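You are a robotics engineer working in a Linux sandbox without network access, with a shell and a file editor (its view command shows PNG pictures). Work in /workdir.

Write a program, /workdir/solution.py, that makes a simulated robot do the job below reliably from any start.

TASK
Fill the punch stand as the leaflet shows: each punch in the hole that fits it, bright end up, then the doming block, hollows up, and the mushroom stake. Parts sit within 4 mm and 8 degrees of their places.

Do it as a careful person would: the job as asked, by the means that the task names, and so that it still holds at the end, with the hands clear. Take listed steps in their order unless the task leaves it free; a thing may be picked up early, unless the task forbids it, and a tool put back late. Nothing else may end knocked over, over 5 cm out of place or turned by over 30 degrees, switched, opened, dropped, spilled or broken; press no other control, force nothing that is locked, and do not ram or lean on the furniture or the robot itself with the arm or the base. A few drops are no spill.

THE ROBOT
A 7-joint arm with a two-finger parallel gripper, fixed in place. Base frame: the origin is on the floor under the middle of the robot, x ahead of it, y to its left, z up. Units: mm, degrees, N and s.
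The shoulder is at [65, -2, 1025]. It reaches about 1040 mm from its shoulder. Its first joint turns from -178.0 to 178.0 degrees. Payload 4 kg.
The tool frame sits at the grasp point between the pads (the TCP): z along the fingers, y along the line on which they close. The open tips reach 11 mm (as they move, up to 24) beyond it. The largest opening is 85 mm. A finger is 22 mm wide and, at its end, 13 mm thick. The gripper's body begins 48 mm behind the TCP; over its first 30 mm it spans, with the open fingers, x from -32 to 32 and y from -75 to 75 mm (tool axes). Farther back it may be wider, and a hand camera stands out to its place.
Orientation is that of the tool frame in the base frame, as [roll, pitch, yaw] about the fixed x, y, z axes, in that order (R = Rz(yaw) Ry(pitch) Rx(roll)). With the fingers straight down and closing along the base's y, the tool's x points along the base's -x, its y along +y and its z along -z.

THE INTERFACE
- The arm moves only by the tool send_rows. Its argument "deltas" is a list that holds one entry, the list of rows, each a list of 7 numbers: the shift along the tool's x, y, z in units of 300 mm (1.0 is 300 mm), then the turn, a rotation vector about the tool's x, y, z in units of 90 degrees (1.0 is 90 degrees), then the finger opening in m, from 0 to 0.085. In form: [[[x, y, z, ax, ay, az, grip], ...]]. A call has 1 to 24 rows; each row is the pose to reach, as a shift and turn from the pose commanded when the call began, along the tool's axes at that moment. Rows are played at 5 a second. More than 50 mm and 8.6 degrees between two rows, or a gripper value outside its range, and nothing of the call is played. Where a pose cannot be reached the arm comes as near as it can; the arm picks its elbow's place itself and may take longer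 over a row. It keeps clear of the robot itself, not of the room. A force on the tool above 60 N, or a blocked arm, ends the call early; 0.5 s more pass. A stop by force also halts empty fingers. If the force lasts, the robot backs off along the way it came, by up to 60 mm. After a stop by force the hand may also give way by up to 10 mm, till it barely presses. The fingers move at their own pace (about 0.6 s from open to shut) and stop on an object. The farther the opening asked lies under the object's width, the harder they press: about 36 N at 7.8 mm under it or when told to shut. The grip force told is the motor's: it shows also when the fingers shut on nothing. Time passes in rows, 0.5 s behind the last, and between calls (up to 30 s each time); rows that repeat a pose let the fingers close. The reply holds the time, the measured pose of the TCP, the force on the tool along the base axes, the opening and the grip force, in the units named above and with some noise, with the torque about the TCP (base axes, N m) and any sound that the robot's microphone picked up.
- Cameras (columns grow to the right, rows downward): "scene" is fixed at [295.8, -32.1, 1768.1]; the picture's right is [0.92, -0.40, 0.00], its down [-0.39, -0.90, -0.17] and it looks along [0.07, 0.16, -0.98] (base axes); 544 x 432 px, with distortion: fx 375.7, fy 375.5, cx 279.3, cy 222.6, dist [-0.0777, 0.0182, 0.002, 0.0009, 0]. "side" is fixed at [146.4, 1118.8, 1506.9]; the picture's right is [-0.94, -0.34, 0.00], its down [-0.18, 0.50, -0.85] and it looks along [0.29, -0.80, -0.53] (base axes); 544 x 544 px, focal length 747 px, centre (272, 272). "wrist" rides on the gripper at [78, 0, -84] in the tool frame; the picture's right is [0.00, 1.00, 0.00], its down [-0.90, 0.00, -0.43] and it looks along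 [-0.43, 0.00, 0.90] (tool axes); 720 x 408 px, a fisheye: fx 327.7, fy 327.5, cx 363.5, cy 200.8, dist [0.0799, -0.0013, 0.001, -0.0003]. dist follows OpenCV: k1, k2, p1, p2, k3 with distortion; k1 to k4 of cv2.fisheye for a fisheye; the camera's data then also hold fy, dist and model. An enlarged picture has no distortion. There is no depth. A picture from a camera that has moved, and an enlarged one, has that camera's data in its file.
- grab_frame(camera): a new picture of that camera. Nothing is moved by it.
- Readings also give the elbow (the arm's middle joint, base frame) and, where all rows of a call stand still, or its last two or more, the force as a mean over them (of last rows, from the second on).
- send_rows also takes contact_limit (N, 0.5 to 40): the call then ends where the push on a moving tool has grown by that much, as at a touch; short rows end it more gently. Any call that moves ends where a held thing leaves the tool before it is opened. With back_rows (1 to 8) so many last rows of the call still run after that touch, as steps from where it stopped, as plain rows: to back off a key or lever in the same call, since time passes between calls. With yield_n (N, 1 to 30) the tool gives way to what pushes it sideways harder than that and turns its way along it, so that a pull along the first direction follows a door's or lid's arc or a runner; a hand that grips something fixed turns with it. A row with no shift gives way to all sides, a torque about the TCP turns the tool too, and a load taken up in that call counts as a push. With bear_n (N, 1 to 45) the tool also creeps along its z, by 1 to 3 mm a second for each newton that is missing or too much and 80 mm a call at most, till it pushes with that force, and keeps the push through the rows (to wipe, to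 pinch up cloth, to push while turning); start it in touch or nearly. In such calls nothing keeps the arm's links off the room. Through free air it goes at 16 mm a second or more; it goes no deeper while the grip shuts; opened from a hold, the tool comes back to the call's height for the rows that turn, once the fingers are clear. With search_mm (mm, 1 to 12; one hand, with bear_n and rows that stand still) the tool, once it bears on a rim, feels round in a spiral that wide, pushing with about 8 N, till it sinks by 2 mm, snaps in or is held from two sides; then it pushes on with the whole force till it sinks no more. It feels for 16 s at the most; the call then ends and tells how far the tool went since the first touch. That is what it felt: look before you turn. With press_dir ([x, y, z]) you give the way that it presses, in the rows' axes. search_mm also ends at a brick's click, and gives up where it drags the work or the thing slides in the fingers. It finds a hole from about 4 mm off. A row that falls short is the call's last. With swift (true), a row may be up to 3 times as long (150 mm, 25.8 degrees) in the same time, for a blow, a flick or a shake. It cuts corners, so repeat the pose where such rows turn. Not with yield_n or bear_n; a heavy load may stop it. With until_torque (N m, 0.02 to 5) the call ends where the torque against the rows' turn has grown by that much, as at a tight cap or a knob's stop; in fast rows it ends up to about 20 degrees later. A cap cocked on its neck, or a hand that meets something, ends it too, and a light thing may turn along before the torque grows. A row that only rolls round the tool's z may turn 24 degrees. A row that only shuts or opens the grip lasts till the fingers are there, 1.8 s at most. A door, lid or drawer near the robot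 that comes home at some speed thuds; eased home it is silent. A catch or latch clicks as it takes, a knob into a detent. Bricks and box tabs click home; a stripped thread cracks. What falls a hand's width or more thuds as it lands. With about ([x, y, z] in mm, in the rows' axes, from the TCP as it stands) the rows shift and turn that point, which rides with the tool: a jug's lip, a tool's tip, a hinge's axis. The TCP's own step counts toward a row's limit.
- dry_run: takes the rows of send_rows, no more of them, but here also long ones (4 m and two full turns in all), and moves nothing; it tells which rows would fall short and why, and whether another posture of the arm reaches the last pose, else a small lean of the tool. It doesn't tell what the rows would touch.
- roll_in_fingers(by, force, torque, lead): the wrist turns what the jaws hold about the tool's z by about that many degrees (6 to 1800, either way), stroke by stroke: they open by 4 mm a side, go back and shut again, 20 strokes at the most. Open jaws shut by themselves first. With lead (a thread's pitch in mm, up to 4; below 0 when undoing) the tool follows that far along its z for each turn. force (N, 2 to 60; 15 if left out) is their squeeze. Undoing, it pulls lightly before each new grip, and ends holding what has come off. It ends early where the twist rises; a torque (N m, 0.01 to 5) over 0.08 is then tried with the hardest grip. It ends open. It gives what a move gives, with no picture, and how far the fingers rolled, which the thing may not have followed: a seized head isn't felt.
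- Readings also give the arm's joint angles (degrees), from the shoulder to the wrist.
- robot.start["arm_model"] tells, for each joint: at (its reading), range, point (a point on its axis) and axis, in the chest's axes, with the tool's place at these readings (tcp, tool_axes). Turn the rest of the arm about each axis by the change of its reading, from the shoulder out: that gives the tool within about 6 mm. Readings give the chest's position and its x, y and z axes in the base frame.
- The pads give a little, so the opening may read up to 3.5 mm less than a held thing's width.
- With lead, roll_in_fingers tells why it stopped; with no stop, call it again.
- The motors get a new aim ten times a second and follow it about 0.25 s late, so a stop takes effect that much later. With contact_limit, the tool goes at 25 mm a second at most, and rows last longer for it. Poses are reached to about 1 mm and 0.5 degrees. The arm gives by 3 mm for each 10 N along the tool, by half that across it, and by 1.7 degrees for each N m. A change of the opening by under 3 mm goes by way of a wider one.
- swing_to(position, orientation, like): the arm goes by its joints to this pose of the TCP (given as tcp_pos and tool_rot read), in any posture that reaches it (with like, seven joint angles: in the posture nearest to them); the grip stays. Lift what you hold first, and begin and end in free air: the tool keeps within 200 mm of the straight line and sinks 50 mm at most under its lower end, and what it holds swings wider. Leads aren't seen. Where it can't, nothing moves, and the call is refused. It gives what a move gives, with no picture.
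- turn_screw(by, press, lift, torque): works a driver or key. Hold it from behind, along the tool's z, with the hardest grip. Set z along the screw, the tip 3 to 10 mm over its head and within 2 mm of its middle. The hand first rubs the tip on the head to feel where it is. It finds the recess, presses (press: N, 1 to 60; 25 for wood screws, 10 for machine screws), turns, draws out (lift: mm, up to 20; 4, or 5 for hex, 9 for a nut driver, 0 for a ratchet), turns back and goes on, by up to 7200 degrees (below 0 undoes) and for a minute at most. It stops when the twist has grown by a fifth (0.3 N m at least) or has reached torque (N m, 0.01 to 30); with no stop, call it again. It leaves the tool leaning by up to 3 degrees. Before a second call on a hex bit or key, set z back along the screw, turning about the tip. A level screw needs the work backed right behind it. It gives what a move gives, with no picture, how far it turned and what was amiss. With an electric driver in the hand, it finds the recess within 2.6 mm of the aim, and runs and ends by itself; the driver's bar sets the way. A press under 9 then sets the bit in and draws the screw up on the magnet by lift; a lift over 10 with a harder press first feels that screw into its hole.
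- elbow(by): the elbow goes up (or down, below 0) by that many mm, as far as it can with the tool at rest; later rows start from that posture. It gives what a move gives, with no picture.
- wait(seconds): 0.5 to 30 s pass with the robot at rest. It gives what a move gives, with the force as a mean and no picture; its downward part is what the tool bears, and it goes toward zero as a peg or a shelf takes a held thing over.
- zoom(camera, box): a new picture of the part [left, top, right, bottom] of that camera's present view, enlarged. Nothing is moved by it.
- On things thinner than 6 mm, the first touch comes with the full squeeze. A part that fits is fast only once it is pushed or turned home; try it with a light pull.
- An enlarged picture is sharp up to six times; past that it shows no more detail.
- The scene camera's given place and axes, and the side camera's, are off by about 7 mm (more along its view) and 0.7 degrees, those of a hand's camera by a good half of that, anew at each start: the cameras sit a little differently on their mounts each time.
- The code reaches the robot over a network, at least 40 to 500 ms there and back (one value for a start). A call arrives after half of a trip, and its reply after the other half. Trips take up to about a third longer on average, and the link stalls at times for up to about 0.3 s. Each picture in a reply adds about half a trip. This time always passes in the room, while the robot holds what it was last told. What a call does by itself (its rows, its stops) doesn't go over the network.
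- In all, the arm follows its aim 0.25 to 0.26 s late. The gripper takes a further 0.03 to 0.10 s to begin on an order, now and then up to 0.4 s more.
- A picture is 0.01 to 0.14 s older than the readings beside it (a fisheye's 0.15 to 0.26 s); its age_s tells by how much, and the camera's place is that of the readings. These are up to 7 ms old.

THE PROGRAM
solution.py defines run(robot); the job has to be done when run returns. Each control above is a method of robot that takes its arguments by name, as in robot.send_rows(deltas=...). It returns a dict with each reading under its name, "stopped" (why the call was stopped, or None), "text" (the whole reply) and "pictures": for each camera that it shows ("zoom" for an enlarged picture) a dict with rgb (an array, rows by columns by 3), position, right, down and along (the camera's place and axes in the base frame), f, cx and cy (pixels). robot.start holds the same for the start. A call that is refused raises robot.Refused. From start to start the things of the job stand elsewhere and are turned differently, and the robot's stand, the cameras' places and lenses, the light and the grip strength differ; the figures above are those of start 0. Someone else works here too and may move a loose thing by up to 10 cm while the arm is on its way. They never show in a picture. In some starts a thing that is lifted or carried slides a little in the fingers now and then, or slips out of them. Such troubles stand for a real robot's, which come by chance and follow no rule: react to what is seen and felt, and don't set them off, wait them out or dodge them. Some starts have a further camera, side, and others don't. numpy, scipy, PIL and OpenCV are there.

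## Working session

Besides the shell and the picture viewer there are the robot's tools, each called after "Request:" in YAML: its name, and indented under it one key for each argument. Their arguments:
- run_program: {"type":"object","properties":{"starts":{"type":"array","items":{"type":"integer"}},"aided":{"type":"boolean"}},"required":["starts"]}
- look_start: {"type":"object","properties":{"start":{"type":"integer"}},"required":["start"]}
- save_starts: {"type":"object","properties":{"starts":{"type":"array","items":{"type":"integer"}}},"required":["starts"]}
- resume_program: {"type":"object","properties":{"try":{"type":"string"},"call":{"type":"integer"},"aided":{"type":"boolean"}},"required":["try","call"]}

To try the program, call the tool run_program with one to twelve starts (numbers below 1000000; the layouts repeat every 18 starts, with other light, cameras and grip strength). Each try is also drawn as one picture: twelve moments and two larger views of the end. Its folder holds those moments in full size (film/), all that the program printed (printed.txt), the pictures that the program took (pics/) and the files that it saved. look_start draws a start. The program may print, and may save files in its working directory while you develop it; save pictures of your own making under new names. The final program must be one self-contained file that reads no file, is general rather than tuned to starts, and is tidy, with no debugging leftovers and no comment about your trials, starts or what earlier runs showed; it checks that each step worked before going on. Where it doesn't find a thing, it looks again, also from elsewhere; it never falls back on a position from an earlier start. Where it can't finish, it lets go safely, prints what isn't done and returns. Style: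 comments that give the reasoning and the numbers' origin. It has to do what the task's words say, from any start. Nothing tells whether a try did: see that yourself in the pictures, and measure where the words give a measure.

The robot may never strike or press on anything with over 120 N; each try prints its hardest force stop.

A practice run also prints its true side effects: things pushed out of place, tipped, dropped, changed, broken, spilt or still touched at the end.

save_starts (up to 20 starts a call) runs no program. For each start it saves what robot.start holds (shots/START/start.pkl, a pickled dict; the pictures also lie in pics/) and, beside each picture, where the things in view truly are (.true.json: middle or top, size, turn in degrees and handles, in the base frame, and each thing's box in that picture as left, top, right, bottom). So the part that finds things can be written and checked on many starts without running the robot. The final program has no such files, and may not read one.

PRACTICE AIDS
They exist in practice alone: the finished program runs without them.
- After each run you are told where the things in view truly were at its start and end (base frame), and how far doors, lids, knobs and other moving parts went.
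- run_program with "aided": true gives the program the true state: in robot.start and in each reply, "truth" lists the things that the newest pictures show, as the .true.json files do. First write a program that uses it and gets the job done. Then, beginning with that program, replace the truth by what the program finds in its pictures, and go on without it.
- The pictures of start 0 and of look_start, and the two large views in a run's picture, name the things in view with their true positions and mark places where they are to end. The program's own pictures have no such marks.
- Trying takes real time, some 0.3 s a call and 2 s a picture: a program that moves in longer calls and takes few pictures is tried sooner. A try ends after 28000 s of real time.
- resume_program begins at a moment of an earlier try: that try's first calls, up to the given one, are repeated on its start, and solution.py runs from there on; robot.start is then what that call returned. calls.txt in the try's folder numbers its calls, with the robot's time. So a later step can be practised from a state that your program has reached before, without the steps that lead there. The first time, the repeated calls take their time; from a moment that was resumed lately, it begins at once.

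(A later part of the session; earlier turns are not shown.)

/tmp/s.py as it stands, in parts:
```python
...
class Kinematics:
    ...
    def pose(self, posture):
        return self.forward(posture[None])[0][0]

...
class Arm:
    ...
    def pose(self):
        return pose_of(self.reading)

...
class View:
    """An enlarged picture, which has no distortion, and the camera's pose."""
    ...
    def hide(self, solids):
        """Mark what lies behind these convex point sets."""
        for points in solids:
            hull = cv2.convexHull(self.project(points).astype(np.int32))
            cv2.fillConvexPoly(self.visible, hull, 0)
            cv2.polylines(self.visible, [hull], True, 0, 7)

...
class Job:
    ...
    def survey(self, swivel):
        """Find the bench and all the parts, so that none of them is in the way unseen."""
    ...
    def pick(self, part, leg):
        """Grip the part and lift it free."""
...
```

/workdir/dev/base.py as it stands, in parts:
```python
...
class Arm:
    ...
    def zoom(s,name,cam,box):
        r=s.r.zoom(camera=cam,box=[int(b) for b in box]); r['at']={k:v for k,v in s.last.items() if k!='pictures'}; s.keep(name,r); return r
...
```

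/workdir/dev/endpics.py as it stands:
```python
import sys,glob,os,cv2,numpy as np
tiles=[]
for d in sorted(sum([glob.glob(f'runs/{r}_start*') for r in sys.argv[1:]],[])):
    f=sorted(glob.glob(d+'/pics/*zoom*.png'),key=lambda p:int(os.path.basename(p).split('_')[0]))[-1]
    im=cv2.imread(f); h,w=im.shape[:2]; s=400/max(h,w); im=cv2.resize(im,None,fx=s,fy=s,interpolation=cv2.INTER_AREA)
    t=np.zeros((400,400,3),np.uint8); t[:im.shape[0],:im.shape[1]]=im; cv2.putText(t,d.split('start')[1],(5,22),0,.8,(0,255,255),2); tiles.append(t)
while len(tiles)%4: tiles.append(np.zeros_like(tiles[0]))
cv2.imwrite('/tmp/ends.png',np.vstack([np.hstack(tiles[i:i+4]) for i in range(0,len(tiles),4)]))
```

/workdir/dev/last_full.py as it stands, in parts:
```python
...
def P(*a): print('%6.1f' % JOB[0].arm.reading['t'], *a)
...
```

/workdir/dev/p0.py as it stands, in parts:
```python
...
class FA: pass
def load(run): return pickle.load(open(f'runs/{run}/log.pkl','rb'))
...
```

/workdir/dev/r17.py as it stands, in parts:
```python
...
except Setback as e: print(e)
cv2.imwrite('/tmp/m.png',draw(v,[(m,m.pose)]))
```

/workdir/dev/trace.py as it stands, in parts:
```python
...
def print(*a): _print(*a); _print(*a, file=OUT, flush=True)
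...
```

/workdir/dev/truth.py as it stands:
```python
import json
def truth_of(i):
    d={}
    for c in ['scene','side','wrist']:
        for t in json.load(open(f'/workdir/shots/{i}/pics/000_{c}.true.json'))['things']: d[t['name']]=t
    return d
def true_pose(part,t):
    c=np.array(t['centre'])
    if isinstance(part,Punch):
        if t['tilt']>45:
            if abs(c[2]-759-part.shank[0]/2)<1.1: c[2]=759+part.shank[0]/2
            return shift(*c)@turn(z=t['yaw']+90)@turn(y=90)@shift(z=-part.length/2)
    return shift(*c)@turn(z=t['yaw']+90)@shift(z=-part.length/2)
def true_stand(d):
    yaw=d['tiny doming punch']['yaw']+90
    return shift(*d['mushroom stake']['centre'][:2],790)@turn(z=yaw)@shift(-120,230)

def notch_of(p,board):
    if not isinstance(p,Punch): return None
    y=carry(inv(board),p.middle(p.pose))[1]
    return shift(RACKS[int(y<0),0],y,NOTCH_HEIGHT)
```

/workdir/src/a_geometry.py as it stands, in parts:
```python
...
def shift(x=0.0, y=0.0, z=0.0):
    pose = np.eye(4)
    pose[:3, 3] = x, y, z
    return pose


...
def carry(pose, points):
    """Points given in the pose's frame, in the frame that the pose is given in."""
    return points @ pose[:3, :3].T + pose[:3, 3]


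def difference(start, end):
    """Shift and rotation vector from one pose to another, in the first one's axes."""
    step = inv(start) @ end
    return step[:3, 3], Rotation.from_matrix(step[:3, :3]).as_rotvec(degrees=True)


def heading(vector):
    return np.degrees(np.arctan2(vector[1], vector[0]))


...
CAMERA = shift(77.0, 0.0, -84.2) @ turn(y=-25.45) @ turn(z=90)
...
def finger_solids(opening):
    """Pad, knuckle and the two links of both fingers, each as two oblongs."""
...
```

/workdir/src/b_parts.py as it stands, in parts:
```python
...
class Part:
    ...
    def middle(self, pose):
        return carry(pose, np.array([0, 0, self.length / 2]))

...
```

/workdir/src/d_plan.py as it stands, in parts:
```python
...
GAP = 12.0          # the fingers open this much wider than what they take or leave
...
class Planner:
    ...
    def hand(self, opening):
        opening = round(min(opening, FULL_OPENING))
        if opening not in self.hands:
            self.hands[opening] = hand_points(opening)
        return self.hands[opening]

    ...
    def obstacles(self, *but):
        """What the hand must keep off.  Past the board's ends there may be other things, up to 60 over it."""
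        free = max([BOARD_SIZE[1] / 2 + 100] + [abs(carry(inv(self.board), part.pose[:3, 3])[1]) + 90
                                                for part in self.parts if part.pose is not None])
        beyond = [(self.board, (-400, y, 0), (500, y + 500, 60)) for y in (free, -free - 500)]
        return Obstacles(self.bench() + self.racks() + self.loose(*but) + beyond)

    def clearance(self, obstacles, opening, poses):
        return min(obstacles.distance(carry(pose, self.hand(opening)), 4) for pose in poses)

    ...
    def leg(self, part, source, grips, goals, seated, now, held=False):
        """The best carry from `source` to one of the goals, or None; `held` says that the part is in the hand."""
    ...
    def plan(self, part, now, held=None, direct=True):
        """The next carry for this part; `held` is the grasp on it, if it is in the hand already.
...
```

Request:
run_program:
  starts: [840024,840025,840026,840027,840028,840029,840030,840031,840032,840033,840034,840035]

```text
start 840024: the program ran to its end; ended at 884 s after 479 calls; force stops 0; side effects: none; picture: runs/036_start840024/film.png
truly, at the start (base frame, mm): medium doming punch middle [457.0, 428.0, 767.0], turned -90.0 degrees; narrow liner middle [444.0, 381.0, 763.0], turned 90.0 degrees; broad planisher middle [452.0, 333.0, 763.0], turned -90.0 degrees; tiny doming punch middle [453.0, 284.0, 764.0], turned -90.0 degrees; wide liner middle [452.0, -81.0, 765.0], turned -90.0 degrees; big doming punch middle [439.0, -131.0, 769.0], turned 90.0 degrees; slim planisher middle [450.0, -177.0, 762.0], turned -90.0 degrees; small doming punch middle [439.0, -226.0, 765.0], turned 90.0 degrees; doming block middle [653.0, 399.0, 758.0], turned -82.0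 degrees; mushroom stake middle [597.0, -128.0, 791.0], turned -90.0 degrees; punch stand middle [477.0, 102.0, 767.0], turned -90.0 degrees; green work board middle [502.0, 102.0, 749.0], turned -90.0 degrees
truly, at the end (base frame, mm): medium doming punch middle [524.0, 77.0, 810.0], turned 2.0 degrees; narrow liner middle [477.0, 192.0, 806.0], turned -90.0 degrees; broad planisher middle [478.0, 27.0, 809.0], turned -90.0 degrees; tiny doming punch middle [524.0, 187.0, 806.0], turned -138.0 degrees; wide liner middle [478.0, 142.0, 809.0], turned -90.0 degrees; big doming punch middle [524.0, 18.0, 813.0], turned -41.0 degrees; slim planisher middle [478.0, 87.0, 806.0], turned -90.0 degrees; small doming punch middle [524.0, 134.0, 808.0], turned -21.0 degrees; doming block middle [427.0, 155.0, 793.0], turned -90.0 degrees; mushroom stake middle [427.0, 47.0, 806.0], turned -90.0 degrees; punch stand middle [477.0, 102.0, 767.0], turned -90.0 degrees; green work board middle [502.0, 102.0, 749.0], turned -90.0 degrees
slim planisher: the fingers met something
The stand is filled.

start 840025: the program ran to its end; ended at 922 s after 468 calls; force stops 0; side effects: none; picture: runs/036_start840025/film.png
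truly, at the start (base frame, mm): medium doming punch middle [507.0, 528.0, 767.0], turned -90.0 degrees; narrow liner middle [494.0, 481.0, 763.0], turned 90.0 degrees; broad planisher middle [502.0, 433.0, 763.0], turned -90.0 degrees; tiny doming punch middle [503.0, 384.0, 764.0], turned -90.0 degrees; wide liner middle [502.0, 19.0, 765.0], turned -90.0 degrees; big doming punch middle [489.0, -31.0, 769.0], turned 90.0 degrees; slim planisher middle [500.0, -77.0, 762.0], turned -90.0 degrees; small doming punch middle [489.0, -126.0, 765.0], turned 90.0 degrees; doming block middle [408.0, 412.0, 758.0], turned 79.0 degrees; mushroom stake middle [647.0, -28.0, 791.0], turned -90.0 degrees; punch stand middle [527.0, 202.0, 767.0], turned -90.0 degrees; green work board middle [552.0, 202.0, 749.0], turned -90.0 degrees
truly, at the end (base frame, mm): medium doming punch middle [574.0, 178.0, 810.0], turned 1.0 degrees; narrow liner middle [528.0, 293.0, 806.0], turned -90.0 degrees; broad planisher middle [527.0, 127.0, 809.0], turned -90.0 degrees; tiny doming punch middle [574.0, 287.0, 806.0], turned -118.0 degrees; wide liner middle [528.0, 243.0, 809.0], turned -90.0 degrees; big doming punch middle [573.0, 117.0, 813.0], turned -42.0 degrees; slim planisher middle [527.0, 187.0, 806.0], turned -90.0 degrees; small doming punch middle [574.0, 234.0, 808.0], turned -21.0 degrees; doming block middle [477.0, 255.0, 793.0], turned -90.0 degrees; mushroom stake middle [478.0, 147.0, 806.0], turned -90.0 degrees; punch stand middle [527.0, 202.0, 767.0], turned -90.0 degrees; green work board middle [552.0, 202.0, 749.0], turned -90.0 degrees
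The stand is filled.

start 840026: the program ran to its end; ended at 945 s after 481 calls; force stops 0; side effects: none; picture: runs/036_start840026/film.png
truly, at the start (base frame, mm): medium doming punch middle [557.0, 477.0, 767.0], turned -90.0 degrees; narrow liner middle [545.0, 431.0, 763.0], turned 90.0 degrees; broad planisher middle [552.0, 383.0, 763.0], turned -90.0 degrees; tiny doming punch middle [553.0, 334.0, 764.0], turned -90.0 degrees; wide liner middle [552.0, -31.0, 765.0], turned -90.0 degrees; big doming punch middle [539.0, -81.0, 769.0], turned 90.0 degrees; slim planisher middle [550.0, -127.0, 762.0], turned -90.0 degrees; small doming punch middle [539.0, -176.0, 765.0], turned 90.0 degrees; doming block middle [728.0, 360.0, 758.0], turned -42.0 degrees; mushroom stake middle [697.0, -78.0, 791.0], turned -90.0 degrees; punch stand middle [577.0, 152.0, 767.0], turned -90.0 degrees; green work board middle [602.0, 152.0, 749.0], turned -90.0 degrees
truly, at the end (base frame, mm): medium doming punch middle [624.0, 128.0, 810.0], turned 1.0 degrees; narrow liner middle [578.0, 241.0, 806.0], turned -90.0 degrees; broad planisher middle [578.0, 77.0, 809.0], turned -90.0 degrees; tiny doming punch middle [624.0, 236.0, 806.0], turned -139.0 degrees; wide liner middle [578.0, 191.0, 809.0], turned -90.0 degrees; big doming punch middle [624.0, 67.0, 813.0], turned -42.0 degrees; slim planisher middle [578.0, 137.0, 806.0], turned -90.0 degrees; small doming punch middle [624.0, 184.0, 808.0], turned -41.0 degrees; doming block middle [528.0, 204.0, 793.0], turned -90.0 degrees; mushroom stake middle [528.0, 97.0, 806.0], turned -90.0 degrees; punch stand middle [577.0, 152.0, 767.0], turned -90.0 degrees; green work board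 middle [602.0, 152.0, 749.0], turned -90.0 degrees; leaflet middle [921.0, 130.0, 863.0], turned -92.0 degrees
The stand is filled.

start 840027: the program ran to its end; ended at 1180 s after 498 calls; force stops 0; side effects: none; picture: runs/036_start840027/film.png
truly, at the start (base frame, mm): medium doming punch middle [457.0, 377.0, 767.0], turned -90.0 degrees; narrow liner middle [445.0, 331.0, 763.0], turned 90.0 degrees; broad planisher middle [452.0, 283.0, 763.0], turned -90.0 degrees; tiny doming punch middle [453.0, 234.0, 764.0], turned -90.0 degrees; wide liner middle [452.0, -131.0, 765.0], turned -90.0 degrees; big doming punch middle [439.0, -181.0, 769.0], turned 90.0 degrees; slim planisher middle [449.0, -227.0, 762.0], turned -90.0 degrees; small doming punch middle [439.0, -276.0, 765.0], turned 90.0 degrees; doming block middle [348.0, 334.0, 758.0], turned 166.0 degrees; mushroom stake middle [597.0, -178.0, 791.0], turned -90.0 degrees; punch stand middle [477.0, 52.0, 767.0], turned -90.0 degrees; green work board middle [502.0, 52.0, 749.0], turned -90.0 degrees; leaflet middle [819.0, 32.0, 863.0], turned -92.0 degrees
truly, at the end (base frame, mm): medium doming punch middle [524.0, 27.0, 810.0], turned 1.0 degrees; narrow liner middle [478.0, 141.0, 806.0], turned -90.0 degrees; broad planisher middle [478.0, -24.0, 809.0], turned -90.0 degrees; tiny doming punch middle [524.0, 137.0, 806.0], turned -139.0 degrees; wide liner middle [477.0, 91.0, 809.0], turned -90.0 degrees; big doming punch middle [524.0, -33.0, 813.0], turned -41.0 degrees; slim planisher middle [477.0, 38.0, 806.0], turned -90.0 degrees; small doming punch middle [524.0, 84.0, 808.0], turned -21.0 degrees; doming block middle [427.0, 104.0, 793.0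], turned -90.0 degrees; mushroom stake middle [427.0, -3.0, 806.0], turned -90.0 degrees; punch stand middle [477.0, 52.0, 767.0], turned -90.0 degrees; green work board middle [502.0, 52.0, 749.0], turned -90.0 degrees
wide liner: it does not seem to lie as it did
The stand is filled.

start 840028: the program ran to its end; ended at 1053 s after 508 calls; force stops 0; side effects: none; picture: runs/036_start840028/film.png
truly, at the start (base frame, mm): medium doming punch middle [357.0, 627.0, 767.0], turned -90.0 degrees; narrow liner middle [345.0, 581.0, 763.0], turned 90.0 degrees; broad planisher middle [352.0, 533.0, 763.0], turned -90.0 degrees; tiny doming punch middle [353.0, 484.0, 764.0], turned -90.0 degrees; wide liner middle [352.0, 119.0, 765.0], turned -90.0 degrees; big doming punch middle [339.0, 69.0, 769.0], turned 90.0 degrees; slim planisher middle [350.0, 23.0, 762.0], turned -90.0 degrees; small doming punch middle [339.0, -26.0, 765.0], turned 90.0 degrees; doming block middle [555.0, 588.0, 758.0], turned 72.0 degrees; mushroom stake middle [497.0, 72.0, 791.0], turned -90.0 degrees; punch stand middle [377.0, 302.0, 767.0], turned -90.0 degrees; green work board middle [402.0, 302.0, 749.0], turned -90.0 degrees
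truly, at the end (base frame, mm): medium doming punch middle [423.0, 277.0, 810.0], turned 41.0 degrees; narrow liner middle [378.0, 392.0, 806.0], turned -90.0 degrees; broad planisher middle [377.0, 227.0, 809.0], turned -90.0 degrees; tiny doming punch middle [424.0, 387.0, 806.0], turned -119.0 degrees; wide liner middle [377.0, 342.0, 809.0], turned -90.0 degrees; big doming punch middle [423.0, 217.0, 813.0], turned -21.0 degrees; slim planisher middle [378.0, 287.0, 806.0], turned -90.0 degrees; small doming punch middle [424.0, 335.0, 808.0], turned 19.0 degrees; doming block middle [327.0, 354.0, 793.0], turned -90.0 degrees; mushroom stake middle [327.0, 247.0, 806.0], turned -90.0 degrees; punch stand middle [377.0, 302.0, 767.0], turned -90.0 degrees; green work board middle [402.0, 302.0, 749.0], turned -90.0 degrees; leaflet middle [717.0, 336.0, 863.0], turned -93.0 degrees
The stand is filled.

start 840029: the program ran to its end; ended at 1046 s after 537 calls; force stops 0; side effects: none; picture: runs/036_start840029/film.png
truly, at the start (base frame, mm): medium doming punch middle [507.0, 428.0, 767.0], turned -90.0 degrees; narrow liner middle [494.0, 381.0, 763.0], turned 90.0 degrees; broad planisher middle [502.0, 333.0, 763.0], turned -90.0 degrees; tiny doming punch middle [503.0, 284.0, 764.0], turned -90.0 degrees; wide liner middle [502.0, -81.0, 765.0], turned -90.0 degrees; big doming punch middle [489.0, -131.0, 769.0], turned 90.0 degrees; slim planisher middle [500.0, -177.0, 762.0], turned -90.0 degrees; small doming punch middle [489.0, -226.0, 765.0], turned 90.0 degrees; doming block middle [707.0, 159.0, 758.0], turned -156.0 degrees; mushroom stake middle [647.0, -128.0, 791.0], turned -90.0 degrees; punch stand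 middle [527.0, 102.0, 767.0], turned -90.0 degrees; green work board middle [552.0, 102.0, 749.0], turned -90.0 degrees; leaflet middle [859.0, 29.0, 863.0], turned -89.0 degrees
truly, at the end (base frame, mm): medium doming punch middle [574.0, 77.0, 810.0], turned 1.0 degrees; narrow liner middle [528.0, 192.0, 806.0], turned -90.0 degrees; broad planisher middle [528.0, 27.0, 809.0], turned -90.0 degrees; tiny doming punch middle [574.0, 188.0, 806.0], turned -141.0 degrees; wide liner middle [527.0, 142.0, 809.0], turned -90.0 degrees; big doming punch middle [574.0, 17.0, 813.0], turned -41.0 degrees; slim planisher middle [528.0, 87.0, 806.0], turned -90.0 degrees; small doming punch middle [574.0, 134.0, 808.0], turned -40.0 degrees; doming block middle [478.0, 155.0, 793.0], turned -89.0 degrees; mushroom stake middle [477.0, 47.0, 806.0], turned -90.0 degrees; punch stand middle [527.0, 102.0, 767.0], turned -90.0 degrees; green work board middle [552.0, 102.0, 749.0], turned -90.0 degrees; leaflet middle [859.0, 29.0, 863.0], turned -89.0 degrees
tiny doming punch: the fingers met something
tiny doming punch: the fingers met something
wide liner: it slipped out of the fingers
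The stand is filled.

start 840030: the program ran to its end; ended at 1035 s after 514 calls; force stops 0; side effects: none; picture: runs/036_start840030/film.png
truly, at the start (base frame, mm): medium doming punch middle [507.0, 528.0, 767.0], turned -90.0 degrees; narrow liner middle [494.0, 481.0, 763.0], turned 90.0 degrees; broad planisher middle [502.0, 433.0, 763.0], turned -90.0 degrees; tiny doming punch middle [503.0, 384.0, 764.0], turned -90.0 degrees; wide liner middle [502.0, 19.0, 765.0], turned -90.0 degrees; big doming punch middle [489.0, -31.0, 769.0], turned 90.0 degrees; slim planisher middle [500.0, -77.0, 762.0], turned -90.0 degrees; small doming punch middle [489.0, -126.0, 765.0], turned 90.0 degrees; doming block middle [630.0, 545.0, 758.0], turned -85.0 degrees; mushroom stake middle [647.0, -28.0, 791.0], turned -90.0 degrees
truly, at the end (base frame, mm): medium doming punch middle [574.0, 178.0, 810.0], turned 1.0 degrees; narrow liner middle [528.0, 293.0, 806.0], turned -90.0 degrees; broad planisher middle [528.0, 127.0, 809.0], turned -90.0 degrees; tiny doming punch middle [573.0, 287.0, 806.0], turned -104.0 degrees; wide liner middle [527.0, 242.0, 809.0], turned -90.0 degrees; big doming punch middle [574.0, 118.0, 813.0], turned -41.0 degrees; slim planisher middle [527.0, 188.0, 806.0], turned -90.0 degrees; small doming punch middle [574.0, 235.0, 808.0], turned -22.0 degrees; doming block middle [477.0, 254.0, 793.0], turned -90.0 degrees; mushroom stake middle [477.0, 147.0, 806.0], turned -90.0 degrees; punch stand middle [527.0, 202.0, 767.0], turned -90.0 degrees; green work board middle [552.0, 202.0, 749.0], turned -90.0 degrees; leaflet middle [859.0, 232.0, 863.0], turned -90.0 degrees
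The stand is filled.

start 840031: the program ran to its end; ended at 1033 s after 555 calls; force stops 0; side effects: none; picture: runs/036_start840031/film.png
truly, at the start (base frame, mm): medium doming punch middle [557.0, 428.0, 767.0], turned -90.0 degrees; narrow liner middle [544.0, 381.0, 763.0], turned 90.0 degrees; broad planisher middle [552.0, 333.0, 763.0], turned -90.0 degrees; tiny doming punch middle [553.0, 284.0, 764.0], turned -90.0 degrees; wide liner middle [552.0, -81.0, 765.0], turned -90.0 degrees; big doming punch middle [539.0, -131.0, 769.0], turned 90.0 degrees; slim planisher middle [550.0, -177.0, 762.0], turned -90.0 degrees; small doming punch middle [539.0, -226.0, 765.0], turned 90.0 degrees; doming block middle [724.0, 421.0, 758.0], turned -38.0 degrees; mushroom stake middle [697.0, -128.0, 791.0], turned -90.0 degrees; punch stand middle [577.0, 102.0, 767.0], turned -90.0 degrees; green work board middle [602.0, 102.0, 749.0], turned -90.0 degrees
truly, at the end (base frame, mm): medium doming punch middle [624.0, 78.0, 810.0], turned 2.0 degrees; narrow liner middle [577.0, 192.0, 806.0], turned -90.0 degrees; broad planisher middle [578.0, 28.0, 809.0], turned -90.0 degrees; tiny doming punch middle [624.0, 187.0, 806.0], turned -139.0 degrees; wide liner middle [577.0, 142.0, 809.0], turned -90.0 degrees; big doming punch middle [624.0, 17.0, 813.0], turned -42.0 degrees; slim planisher middle [578.0, 87.0, 806.0], turned -90.0 degrees; small doming punch middle [625.0, 134.0, 808.0], turned -40.0 degrees; doming block middle [527.0, 154.0, 793.0], turned -90.0 degrees; mushroom stake middle [528.0, 47.0, 806.0], turned -94.0 degrees; punch stand middle [577.0, 102.0, 767.0], turned -90.0 degrees; green work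 board middle [602.0, 102.0, 749.0], turned -90.0 degrees; leaflet middle [915.0, 117.0, 863.0], turned -89.0 degrees
broad planisher: it slipped out of the fingers
The stand is filled.

start 840032: the program ran to its end; ended at 898 s after 491 calls; force stops 0; side effects: none; picture: runs/036_start840032/film.png
truly, at the start (base frame, mm): medium doming punch middle [607.0, 428.0, 767.0], turned -90.0 degrees; narrow liner middle [594.0, 381.0, 763.0], turned 90.0 degrees; broad planisher middle [602.0, 333.0, 763.0], turned -90.0 degrees; tiny doming punch middle [603.0, 284.0, 764.0], turned -90.0 degrees; wide liner middle [602.0, -81.0, 765.0], turned -90.0 degrees; big doming punch middle [589.0, -131.0, 769.0], turned 90.0 degrees; slim planisher middle [600.0, -177.0, 762.0], turned -90.0 degrees; small doming punch middle [589.0, -226.0, 765.0], turned 90.0 degrees; doming block middle [758.0, 372.0, 758.0], turned 9.0 degrees; mushroom stake middle [747.0, -128.0, 791.0], turned -90.0 degrees; punch stand middle [627.0, 102.0, 767.0], turned -90.0 degrees; green work board middle [652.0, 102.0, 749.0], turned -90.0 degrees; blue name plate middle [617.0, 605.0, 766.0], turned -90.0 degrees
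truly, at the end (base frame, mm): medium doming punch middle [674.0, 77.0, 810.0], turned 1.0 degrees; narrow liner middle [627.0, 193.0, 806.0], turned -90.0 degrees; broad planisher middle [628.0, 27.0, 809.0], turned -89.0 degrees; tiny doming punch middle [674.0, 187.0, 806.0], turned -138.0 degrees; wide liner middle [628.0, 142.0, 809.0], turned -91.0 degrees; big doming punch middle [674.0, 18.0, 813.0], turned -42.0 degrees; slim planisher middle [627.0, 88.0, 806.0], turned -90.0 degrees; small doming punch middle [674.0, 134.0, 808.0], turned -39.0 degrees; doming block middle [577.0, 155.0, 793.0], turned -90.0 degrees; mushroom stake middle [578.0, 47.0, 806.0], turned -90.0 degrees; punch stand middle [627.0, 102.0, 767.0], turned -90.0 degrees; green work board middle [652.0, 102.0, 749.0], turned -90.0 degrees; leaflet middle [961.0, 34.0, 863.0], turned -93.0 degrees
The stand is filled.

start 840033: the program ran to its end; ended at 1107 s after 506 calls; force stops 0; side effects: none; picture: runs/036_start840033/film.png
truly, at the start (base frame, mm): medium doming punch middle [457.0, 378.0, 767.0], turned -90.0 degrees; narrow liner middle [444.0, 331.0, 763.0], turned 90.0 degrees; broad planisher middle [452.0, 283.0, 763.0], turned -90.0 degrees; tiny doming punch middle [453.0, 234.0, 764.0], turned -90.0 degrees; wide liner middle [452.0, -131.0, 765.0], turned -90.0 degrees; big doming punch middle [439.0, -181.0, 769.0], turned 90.0 degrees; slim planisher middle [450.0, -227.0, 762.0], turned -90.0 degrees; small doming punch middle [439.0, -276.0, 765.0], turned 90.0 degrees; doming block middle [598.0, 318.0, 758.0], turned 83.0 degrees; mushroom stake middle [597.0, -178.0, 791.0], turned -90.0 degrees; punch stand middle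 [477.0, 52.0, 767.0], turned -90.0 degrees; green work board middle [502.0, 52.0, 749.0], turned -90.0 degrees; leaflet middle [814.0, 85.0, 863.0], turned -93.0 degrees
truly, at the end (base frame, mm): medium doming punch middle [524.0, 27.0, 810.0], turned 1.0 degrees; narrow liner middle [478.0, 142.0, 806.0], turned -89.0 degrees; broad planisher middle [478.0, -23.0, 809.0], turned -90.0 degrees; tiny doming punch middle [524.0, 137.0, 806.0], turned -140.0 degrees; wide liner middle [478.0, 93.0, 809.0], turned -90.0 degrees; big doming punch middle [523.0, -33.0, 813.0], turned -41.0 degrees; slim planisher middle [478.0, 38.0, 806.0], turned -90.0 degrees; small doming punch middle [524.0, 84.0, 808.0], turned -41.0 degrees; doming block middle [428.0, 105.0, 793.0], turned -90.0 degrees; mushroom stake middle [428.0, -3.0, 806.0], turned -90.0 degrees; punch stand middle [477.0, 52.0, 767.0], turned -90.0 degrees; green work board middle [502.0, 52.0, 749.0], turned -90.0 degrees
narrow liner: it slipped out of the fingers
The stand is filled.

start 840034: the program ran to its end; ended at 915 s after 490 calls; force stops 0; side effects: none; picture: runs/036_start840034/film.png
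truly, at the start (base frame, mm): medium doming punch middle [304.0, 555.0, 767.0], turned -45.0 degrees; narrow liner middle [328.0, 513.0, 763.0], turned 135.0 degrees; broad planisher middle [367.0, 484.0, 763.0], turned -45.0 degrees; tiny doming punch middle [402.0, 450.0, 764.0], turned -45.0 degrees; wide liner middle [660.0, 192.0, 765.0], turned -45.0 degrees; big doming punch middle [686.0, 147.0, 769.0], turned 135.0 degrees; slim planisher middle [726.0, 122.0, 762.0], turned -45.0 degrees; small doming punch middle [753.0, 79.0, 765.0], turned 135.0 degrees; doming block middle [502.0, 615.0, 758.0], turned 158.0 degrees; mushroom stake middle [795.0, 261.0, 791.0], turned -45.0 degrees; punch stand middle [548.0, 339.0, 767.0], turned -45.0 degrees; green work board middle [566.0, 356.0, 749.0], turned -45.0 degrees
truly, at the end (base frame, mm): medium doming punch middle [599.0, 354.0, 810.0], turned -14.0 degrees; narrow liner middle [485.0, 403.0, 806.0], turned -44.0 degrees; broad planisher middle [602.0, 286.0, 809.0], turned -45.0 degrees; tiny doming punch middle [521.0, 432.0, 806.0], turned -114.0 degrees; wide liner middle [520.0, 367.0, 809.0], turned -45.0 degrees; big doming punch middle [642.0, 312.0, 813.0], turned -16.0 degrees; slim planisher middle [559.0, 329.0, 806.0], turned -45.0 degrees; small doming punch middle [558.0, 395.0, 808.0], turned 4.0 degrees; doming block middle [476.0, 340.0, 793.0], turned -45.0 degrees; mushroom stake middle [552.0, 265.0, 806.0], turned -45.0 degrees; punch stand middle [548.0, 339.0, 767.0], turned -45.0 degrees; green work board middle [566.0, 356.0, 749.0], turned -45.0 degrees; leaflet middle [803.0, 557.0, 863.0], turned -43.0 degrees
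The stand is filled.

start 840035: the program ran to its end; ended at 925 s after 494 calls; force stops 0; side effects: none; picture: runs/036_start840035/film.png
truly, at the start (base frame, mm): medium doming punch middle [457.0, 578.0, 767.0], turned -90.0 degrees; narrow liner middle [444.0, 531.0, 763.0], turned 90.0 degrees; broad planisher middle [452.0, 483.0, 763.0], turned -90.0 degrees; tiny doming punch middle [453.0, 434.0, 764.0], turned -90.0 degrees; wide liner middle [452.0, 69.0, 765.0], turned -90.0 degrees; big doming punch middle [439.0, 19.0, 769.0], turned 90.0 degrees; slim planisher middle [450.0, -27.0, 762.0], turned -90.0 degrees; small doming punch middle [439.0, -76.0, 765.0], turned 90.0 degrees; doming block middle [551.0, 444.0, 758.0], turned 138.0 degrees; mushroom stake middle [597.0, 22.0, 791.0], turned -90.0 degrees; punch stand middle [477.0, 252.0, 767.0], turned -90.0 degrees; green work board middle [502.0, 252.0, 749.0], turned -90.0 degrees
truly, at the end (base frame, mm): medium doming punch middle [524.0, 227.0, 810.0], turned 41.0 degrees; narrow liner middle [477.0, 342.0, 806.0], turned -90.0 degrees; broad planisher middle [478.0, 177.0, 809.0], turned -90.0 degrees; tiny doming punch middle [524.0, 337.0, 806.0], turned -118.0 degrees; wide liner middle [477.0, 292.0, 809.0], turned -90.0 degrees; big doming punch middle [523.0, 167.0, 813.0], turned -21.0 degrees; slim planisher middle [477.0, 237.0, 806.0], turned -90.0 degrees; small doming punch middle [524.0, 284.0, 808.0], turned 19.0 degrees; doming block middle [428.0, 304.0, 793.0], turned -90.0 degrees; mushroom stake middle [427.0, 197.0, 806.0], turned -91.0 degrees; punch stand middle [477.0, 252.0, 767.0], turned -90.0 degrees; green work board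 middle [502.0, 252.0, 749.0], turned -90.0 degrees
slim planisher: it slipped out of the fingers
The stand is filled.
```

```bash
cd /workdir && python3 dev/endpics.py 036 && python3 - <<'E'
import glob,cv2,numpy as np,os
def sheet(run,a,b,out,cols=8,S=240):
    fs=sorted(glob.glob(f'runs/{run}/pics/*zoom.png'))[a:b]; tiles=[]
    for f in fs:
        im=cv2.imread(f); h,w=im.shape[:2]; s=S/max(h,w); im=cv2.resize(im,None,fx=s,fy=s,interpolation=cv2.INTER_AREA)
        t=np.zeros((S,S,3),np.uint8); t[:im.shape[0],:im.shape[1]]=im; cv2.putText(t,os.path.basename(f)[:3],(5,22),0,.7,(0,255,255),2); tiles.append(t)
    while len(tiles)%cols: tiles.append(np.zeros_like(tiles[0]))
    return np.vstack([np.hstack(tiles[i:i+cols]) for i in range(0,len(tiles),cols)])
cv2.imwrite('/tmp/m.png',np.vstack([sheet('036_start840029',13,29,0),sheet('036_start840024',36,52,0)]))
E
```

```text
(no output)
```

View /tmp/ends.png

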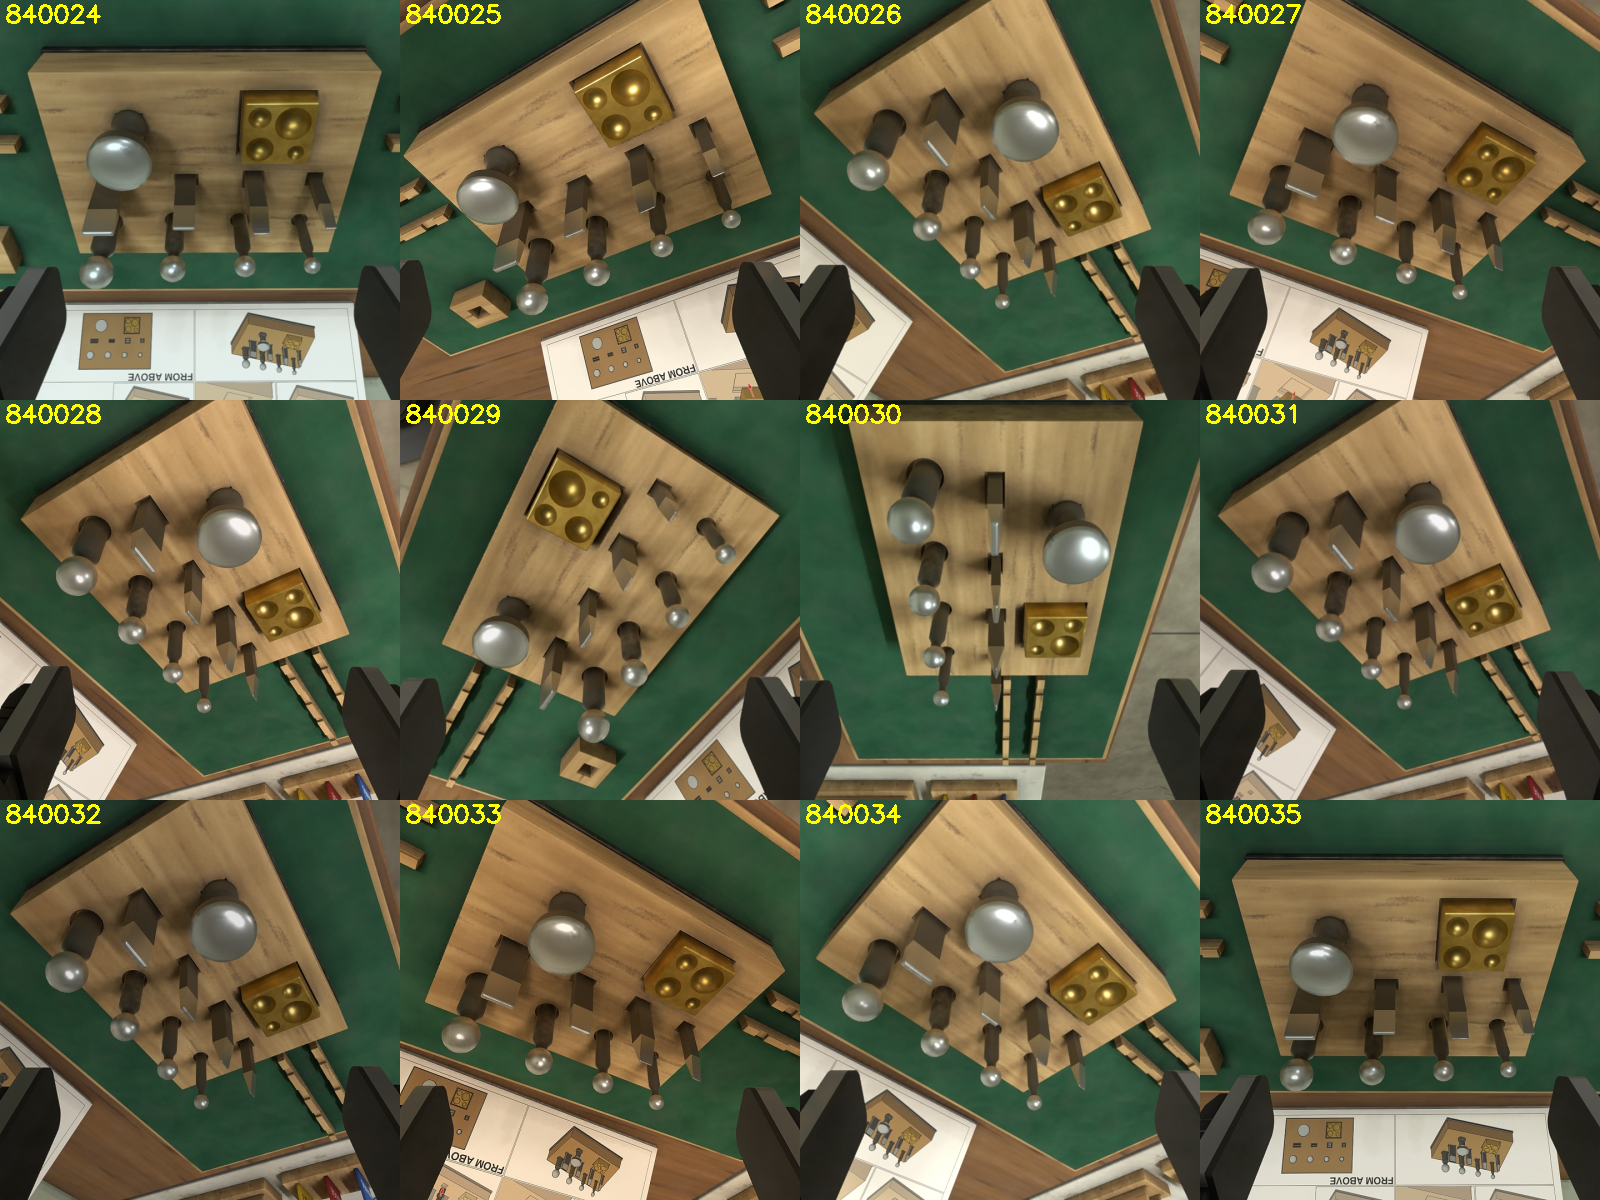

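View /tmp/m.png

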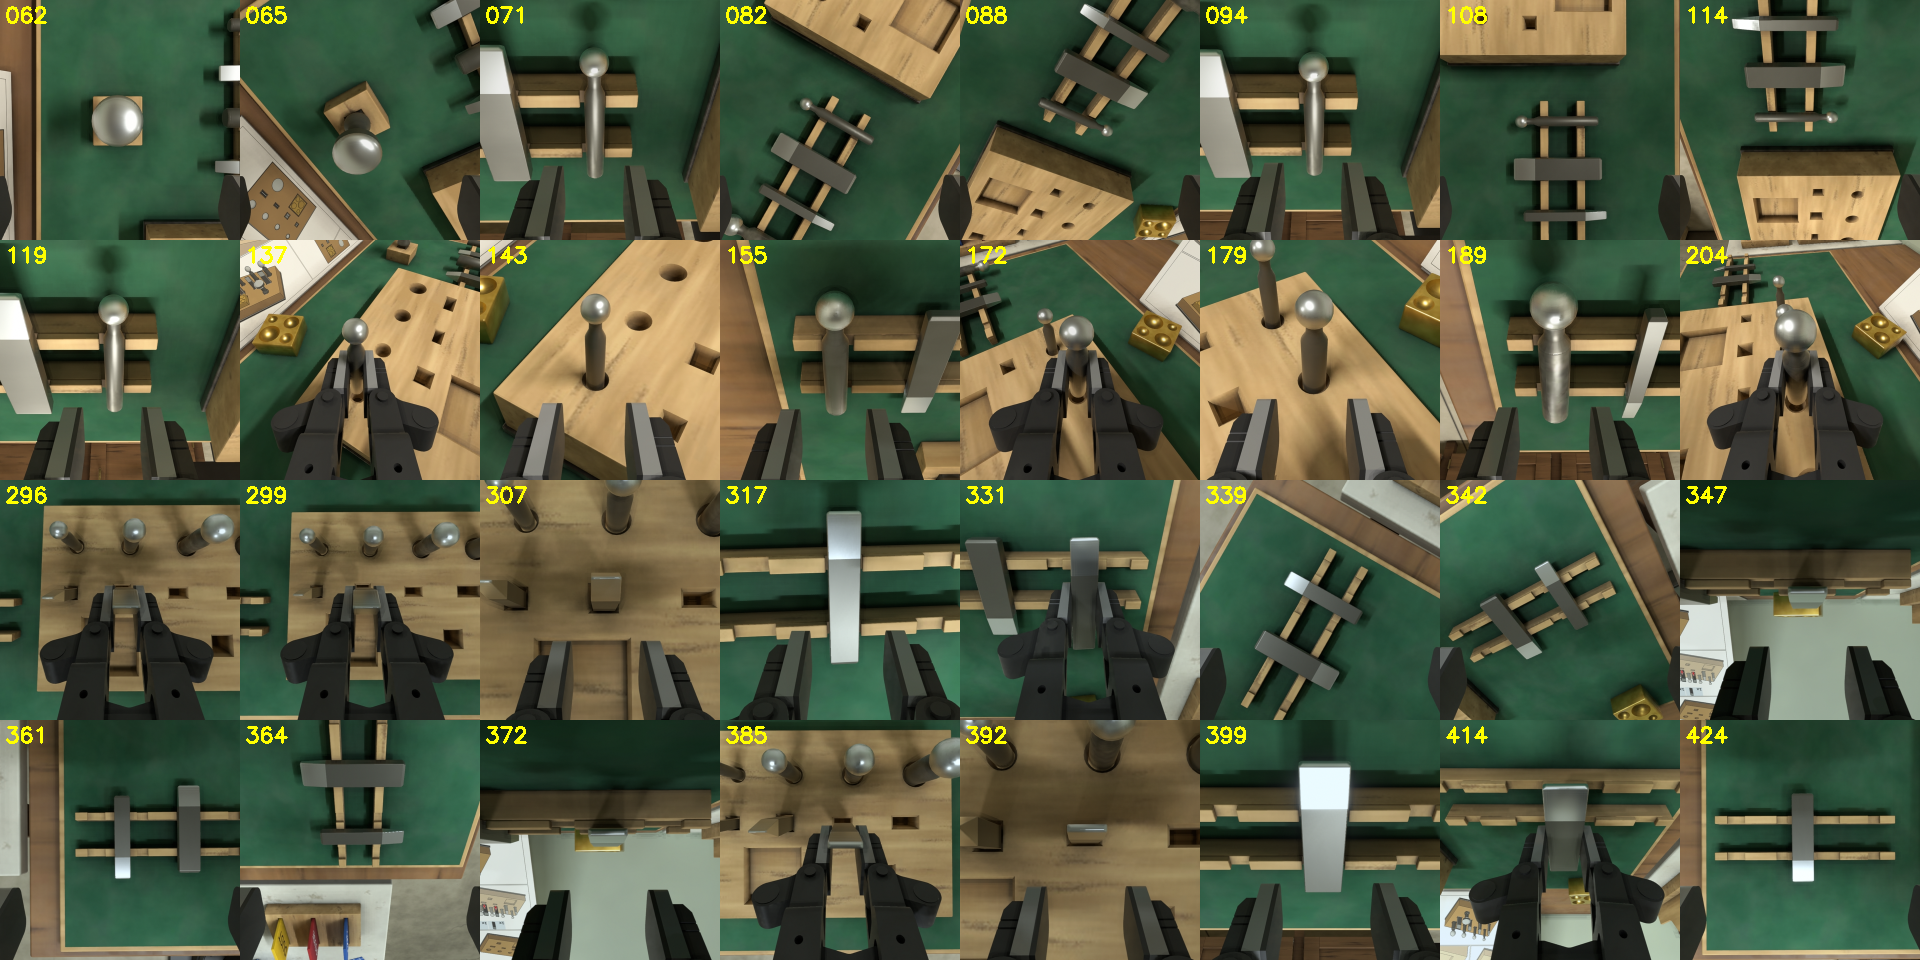

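```bash
cd /workdir && export OMP_NUM_THREADS=1 OPENBLAS_NUM_THREADS=1 && cat > dev/r19.py <<'E'
exec(open('dev/p0.py').read())
import os
run=sys.argv[1]; D=f'runs/{run}/pics/'; start=int(run.split('start')[1])
nums=[int(os.path.basename(f)[:3]) for f in sorted(glob.glob(D+'*zoom.png'))]
def pic(n):
    p=json.load(open(D+'%03d_zoom.json'%n)); p['rgb']=cv2.imread(D+'%03d_zoom.png'%n)[...,::-1].copy(); return p
st=pickle.load(open(f'shots/{start%18}/start.pkl','rb'))
class R: start=st
job=Job(R()); P,E=job.planner,job.eyes; parts=job.parts
arm=FA(); arm.robot=R(); arm.part=None; arm.width=85; job.arm=E.arm=arm
queue=nums[1:]
def view(n,target,radius,width):
    v=View(pic(n),E.mount); arm.pose=v.told@inv(CAMERA); arm.width=width
    v.hide(carry(arm.pose,np.vstack(s)) for s in finger_solids(width)); v.target,v.radius=target,radius; return v
E.look=lambda target,radius,*a,**k: view(queue.pop(0),target,radius,85)
E.picture=lambda cam,box: pic(nums[0])
job.survey(0)
print(run,'next',queue[:3],'mount',*difference(np.eye(4),E.mount))
print('stand',P.stand[:3,3],P.stand[:3,2]*57.3,'board',P.board[:3,3],heading(P.board[:3,0]))
for p in parts: print(p.name,p.middle(p.pose),p.sure)
if len(sys.argv)>2:
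    m=parts[0]; leg=P.plan(m,np.array(st['joint angles'],float)); ob=P.obstacles(m); pick=m.pose@leg.grasp.pose
    print(leg.grasp.family,leg.grasp.cost,'pick',pick[:3,3],'room',[round(P.clearance(ob,leg.grasp.width+GAP,[pick@shift(z=-d)]),1) for d in (0,4,8,12,20)], 'lowest',carry(inv(P.board)@pick,P.hand(leg.grasp.width+GAP))[:,2].min())
E
python3 dev/r19.py 036_start840029 x > /tmp/a.txt & python3 dev/r19.py 036_start840024 > /tmp/b.txt; wait; cat /tmp/a.txt /tmp/b.txt; sed -n 52,112p runs/036_start840029/calls.txt | tr '\n' ';'
```

```text
036_start840029 next [71, 82, 88] mount [ 2.  -1.7  5.8] [-0.1  0.4  0.2]
stand [527.1 101.9 789.3] [-0.  -0.  57.3] board [552.2 102.1 744.3] 0.14615257759804545
tiny doming punch [502.6 283.8 763.5] True
small doming punch [ 488.5 -226.4  765.1] True
medium doming punch [507.  427.5 766.5] True
big doming punch [ 489.  -131.   768.4] True
narrow liner [494.1 381.  762.9] True
wide liner [502.  -81.1 765.4] True
slim planisher [ 499.4 -177.2  762.3] True
broad planisher [501.6 332.9 763. ] True
doming block [707.1 159.1 757.2] True
mushroom stake [ 646.9 -128.   790.4] True
(0, 72, False, False) 0.46910569161675963 pick [504.2 283.8 777.2] room [np.float64(1.8), np.float64(1.8), np.float64(2.1), np.float64(1.8), 4] lowest 6.425351708408662
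036_start840024 next [72, 91, 99] mount [-2.2  1.5  3. ] [-0.1  0.   0.3]
stand [476.6 101.7 789.1] [ 0.   0.  57.3] board [501.4 101.8 744. ] 0.1864523691862053
tiny doming punch [452.6 283.6 763.5] True
small doming punch [ 438.2 -226.8  765.2] True
medium doming punch [457.  427.4 766.1] True
big doming punch [ 438.6 -131.4  768.6] True
narrow liner [444.2 380.8 762.9] True
wide liner [451.6 -81.4 765.2] True
slim planisher [ 449.  -177.5  762.4] True
broad planisher [451.6 332.7 763. ] True
doming block [652.4 399.1 756.9] True
mushroom stake [ 596.9 -128.2  790.3] True
52 151.9 s send_rows;53 154.7 s swing_to;54 157.4 s swing_to;55 158.6 s wait;56 158.7 s zoom;57 161.3 s send_rows;58 163.2 s send_rows;59 164.4 s send_rows;60 167.7 s send_rows;61 170.8 s swing_to;62 173.9 s swing_to;63 175.6 s send_rows;64 176.7 s wait;65 176.9 s zoom;66 180.9 s swing_to;67 184.7 s swing_to;68 188.6 s swing_to;69 189.7 s wait;70 189.8 s zoom;71 192.5 s send_rows;72 195.6 s swing_to;73 198.6 s swing_to;74 199.8 s wait;75 199.9 s zoom;76 202.5 s send_rows;77 203.6 s send_rows;78 204.6 s send_rows;79 205.7 s send_rows;80 207.3 s send_rows;81 208.6 s send_rows;82 212.0 s send_rows;83 215.6 s swing_to;84 219.0 s swing_to;85 220.7 s send_rows;86 221.8 s wait;87 222.0 s zoom;88 225.9 s swing_to;89 229.8 s swing_to;90 233.6 s swing_to;91 234.7 s wait;92 234.8 s zoom;93 237.7 s send_rows;94 240.3 s swing_to;95 243.0 s swing_to;96 244.1 s wait;97 244.3 s zoom;98 246.8 s send_rows;99 247.9 s send_rows;100 248.9 s send_rows;101 250.0 s send_rows;102 252.1 s send_rows;103 253.5 s send_rows;104 255.4 s send_rows;105 256.7 s swing_to;106 258.7 s swing_to;107 260.8 s swing_to;108 262.8 s swing_to;109 264.9 s swing_to;110 266.9 s swing_to;111 267.9 s swing_to;112 269.0 s wait;
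```

```bash
cd /workdir && md5sum solution.py bak/final_f.py runs/036_start840035/solution.py && grep -nE "open\(|pickle|imwrite|truth|time\.sleep|TODO" solution.py; grep -n "^import\|^from\|^def run" solution.py; cat runs/036_start*/printed.txt | sort | uniq -c
```

```text
8f2a8c33940664d407d5dddb8eda9502  solution.py
8f2a8c33940664d407d5dddb8eda9502  bak/final_f.py
8f2a8c33940664d407d5dddb8eda9502  runs/036_start840035/solution.py
14:from collections import Counter, namedtuple
15:from contextlib import suppress
16:from itertools import product
18:import cv2
19:import numpy as np
20:from numpy.linalg import inv, norm
21:from scipy.ndimage import gaussian_filter1d
22:from scipy.spatial.transform import Rotation
1721:def run(robot):
     12 The stand is filled.
      1 broad planisher: it slipped out of the fingers
      1 narrow liner: it slipped out of the fingers
      1 slim planisher: it slipped out of the fingers
      1 slim planisher: the fingers met something
      2 tiny doming punch: the fingers met something
      1 wide liner: it does not seem to lie as it did
      1 wide liner: it slipped out of the fingers
```

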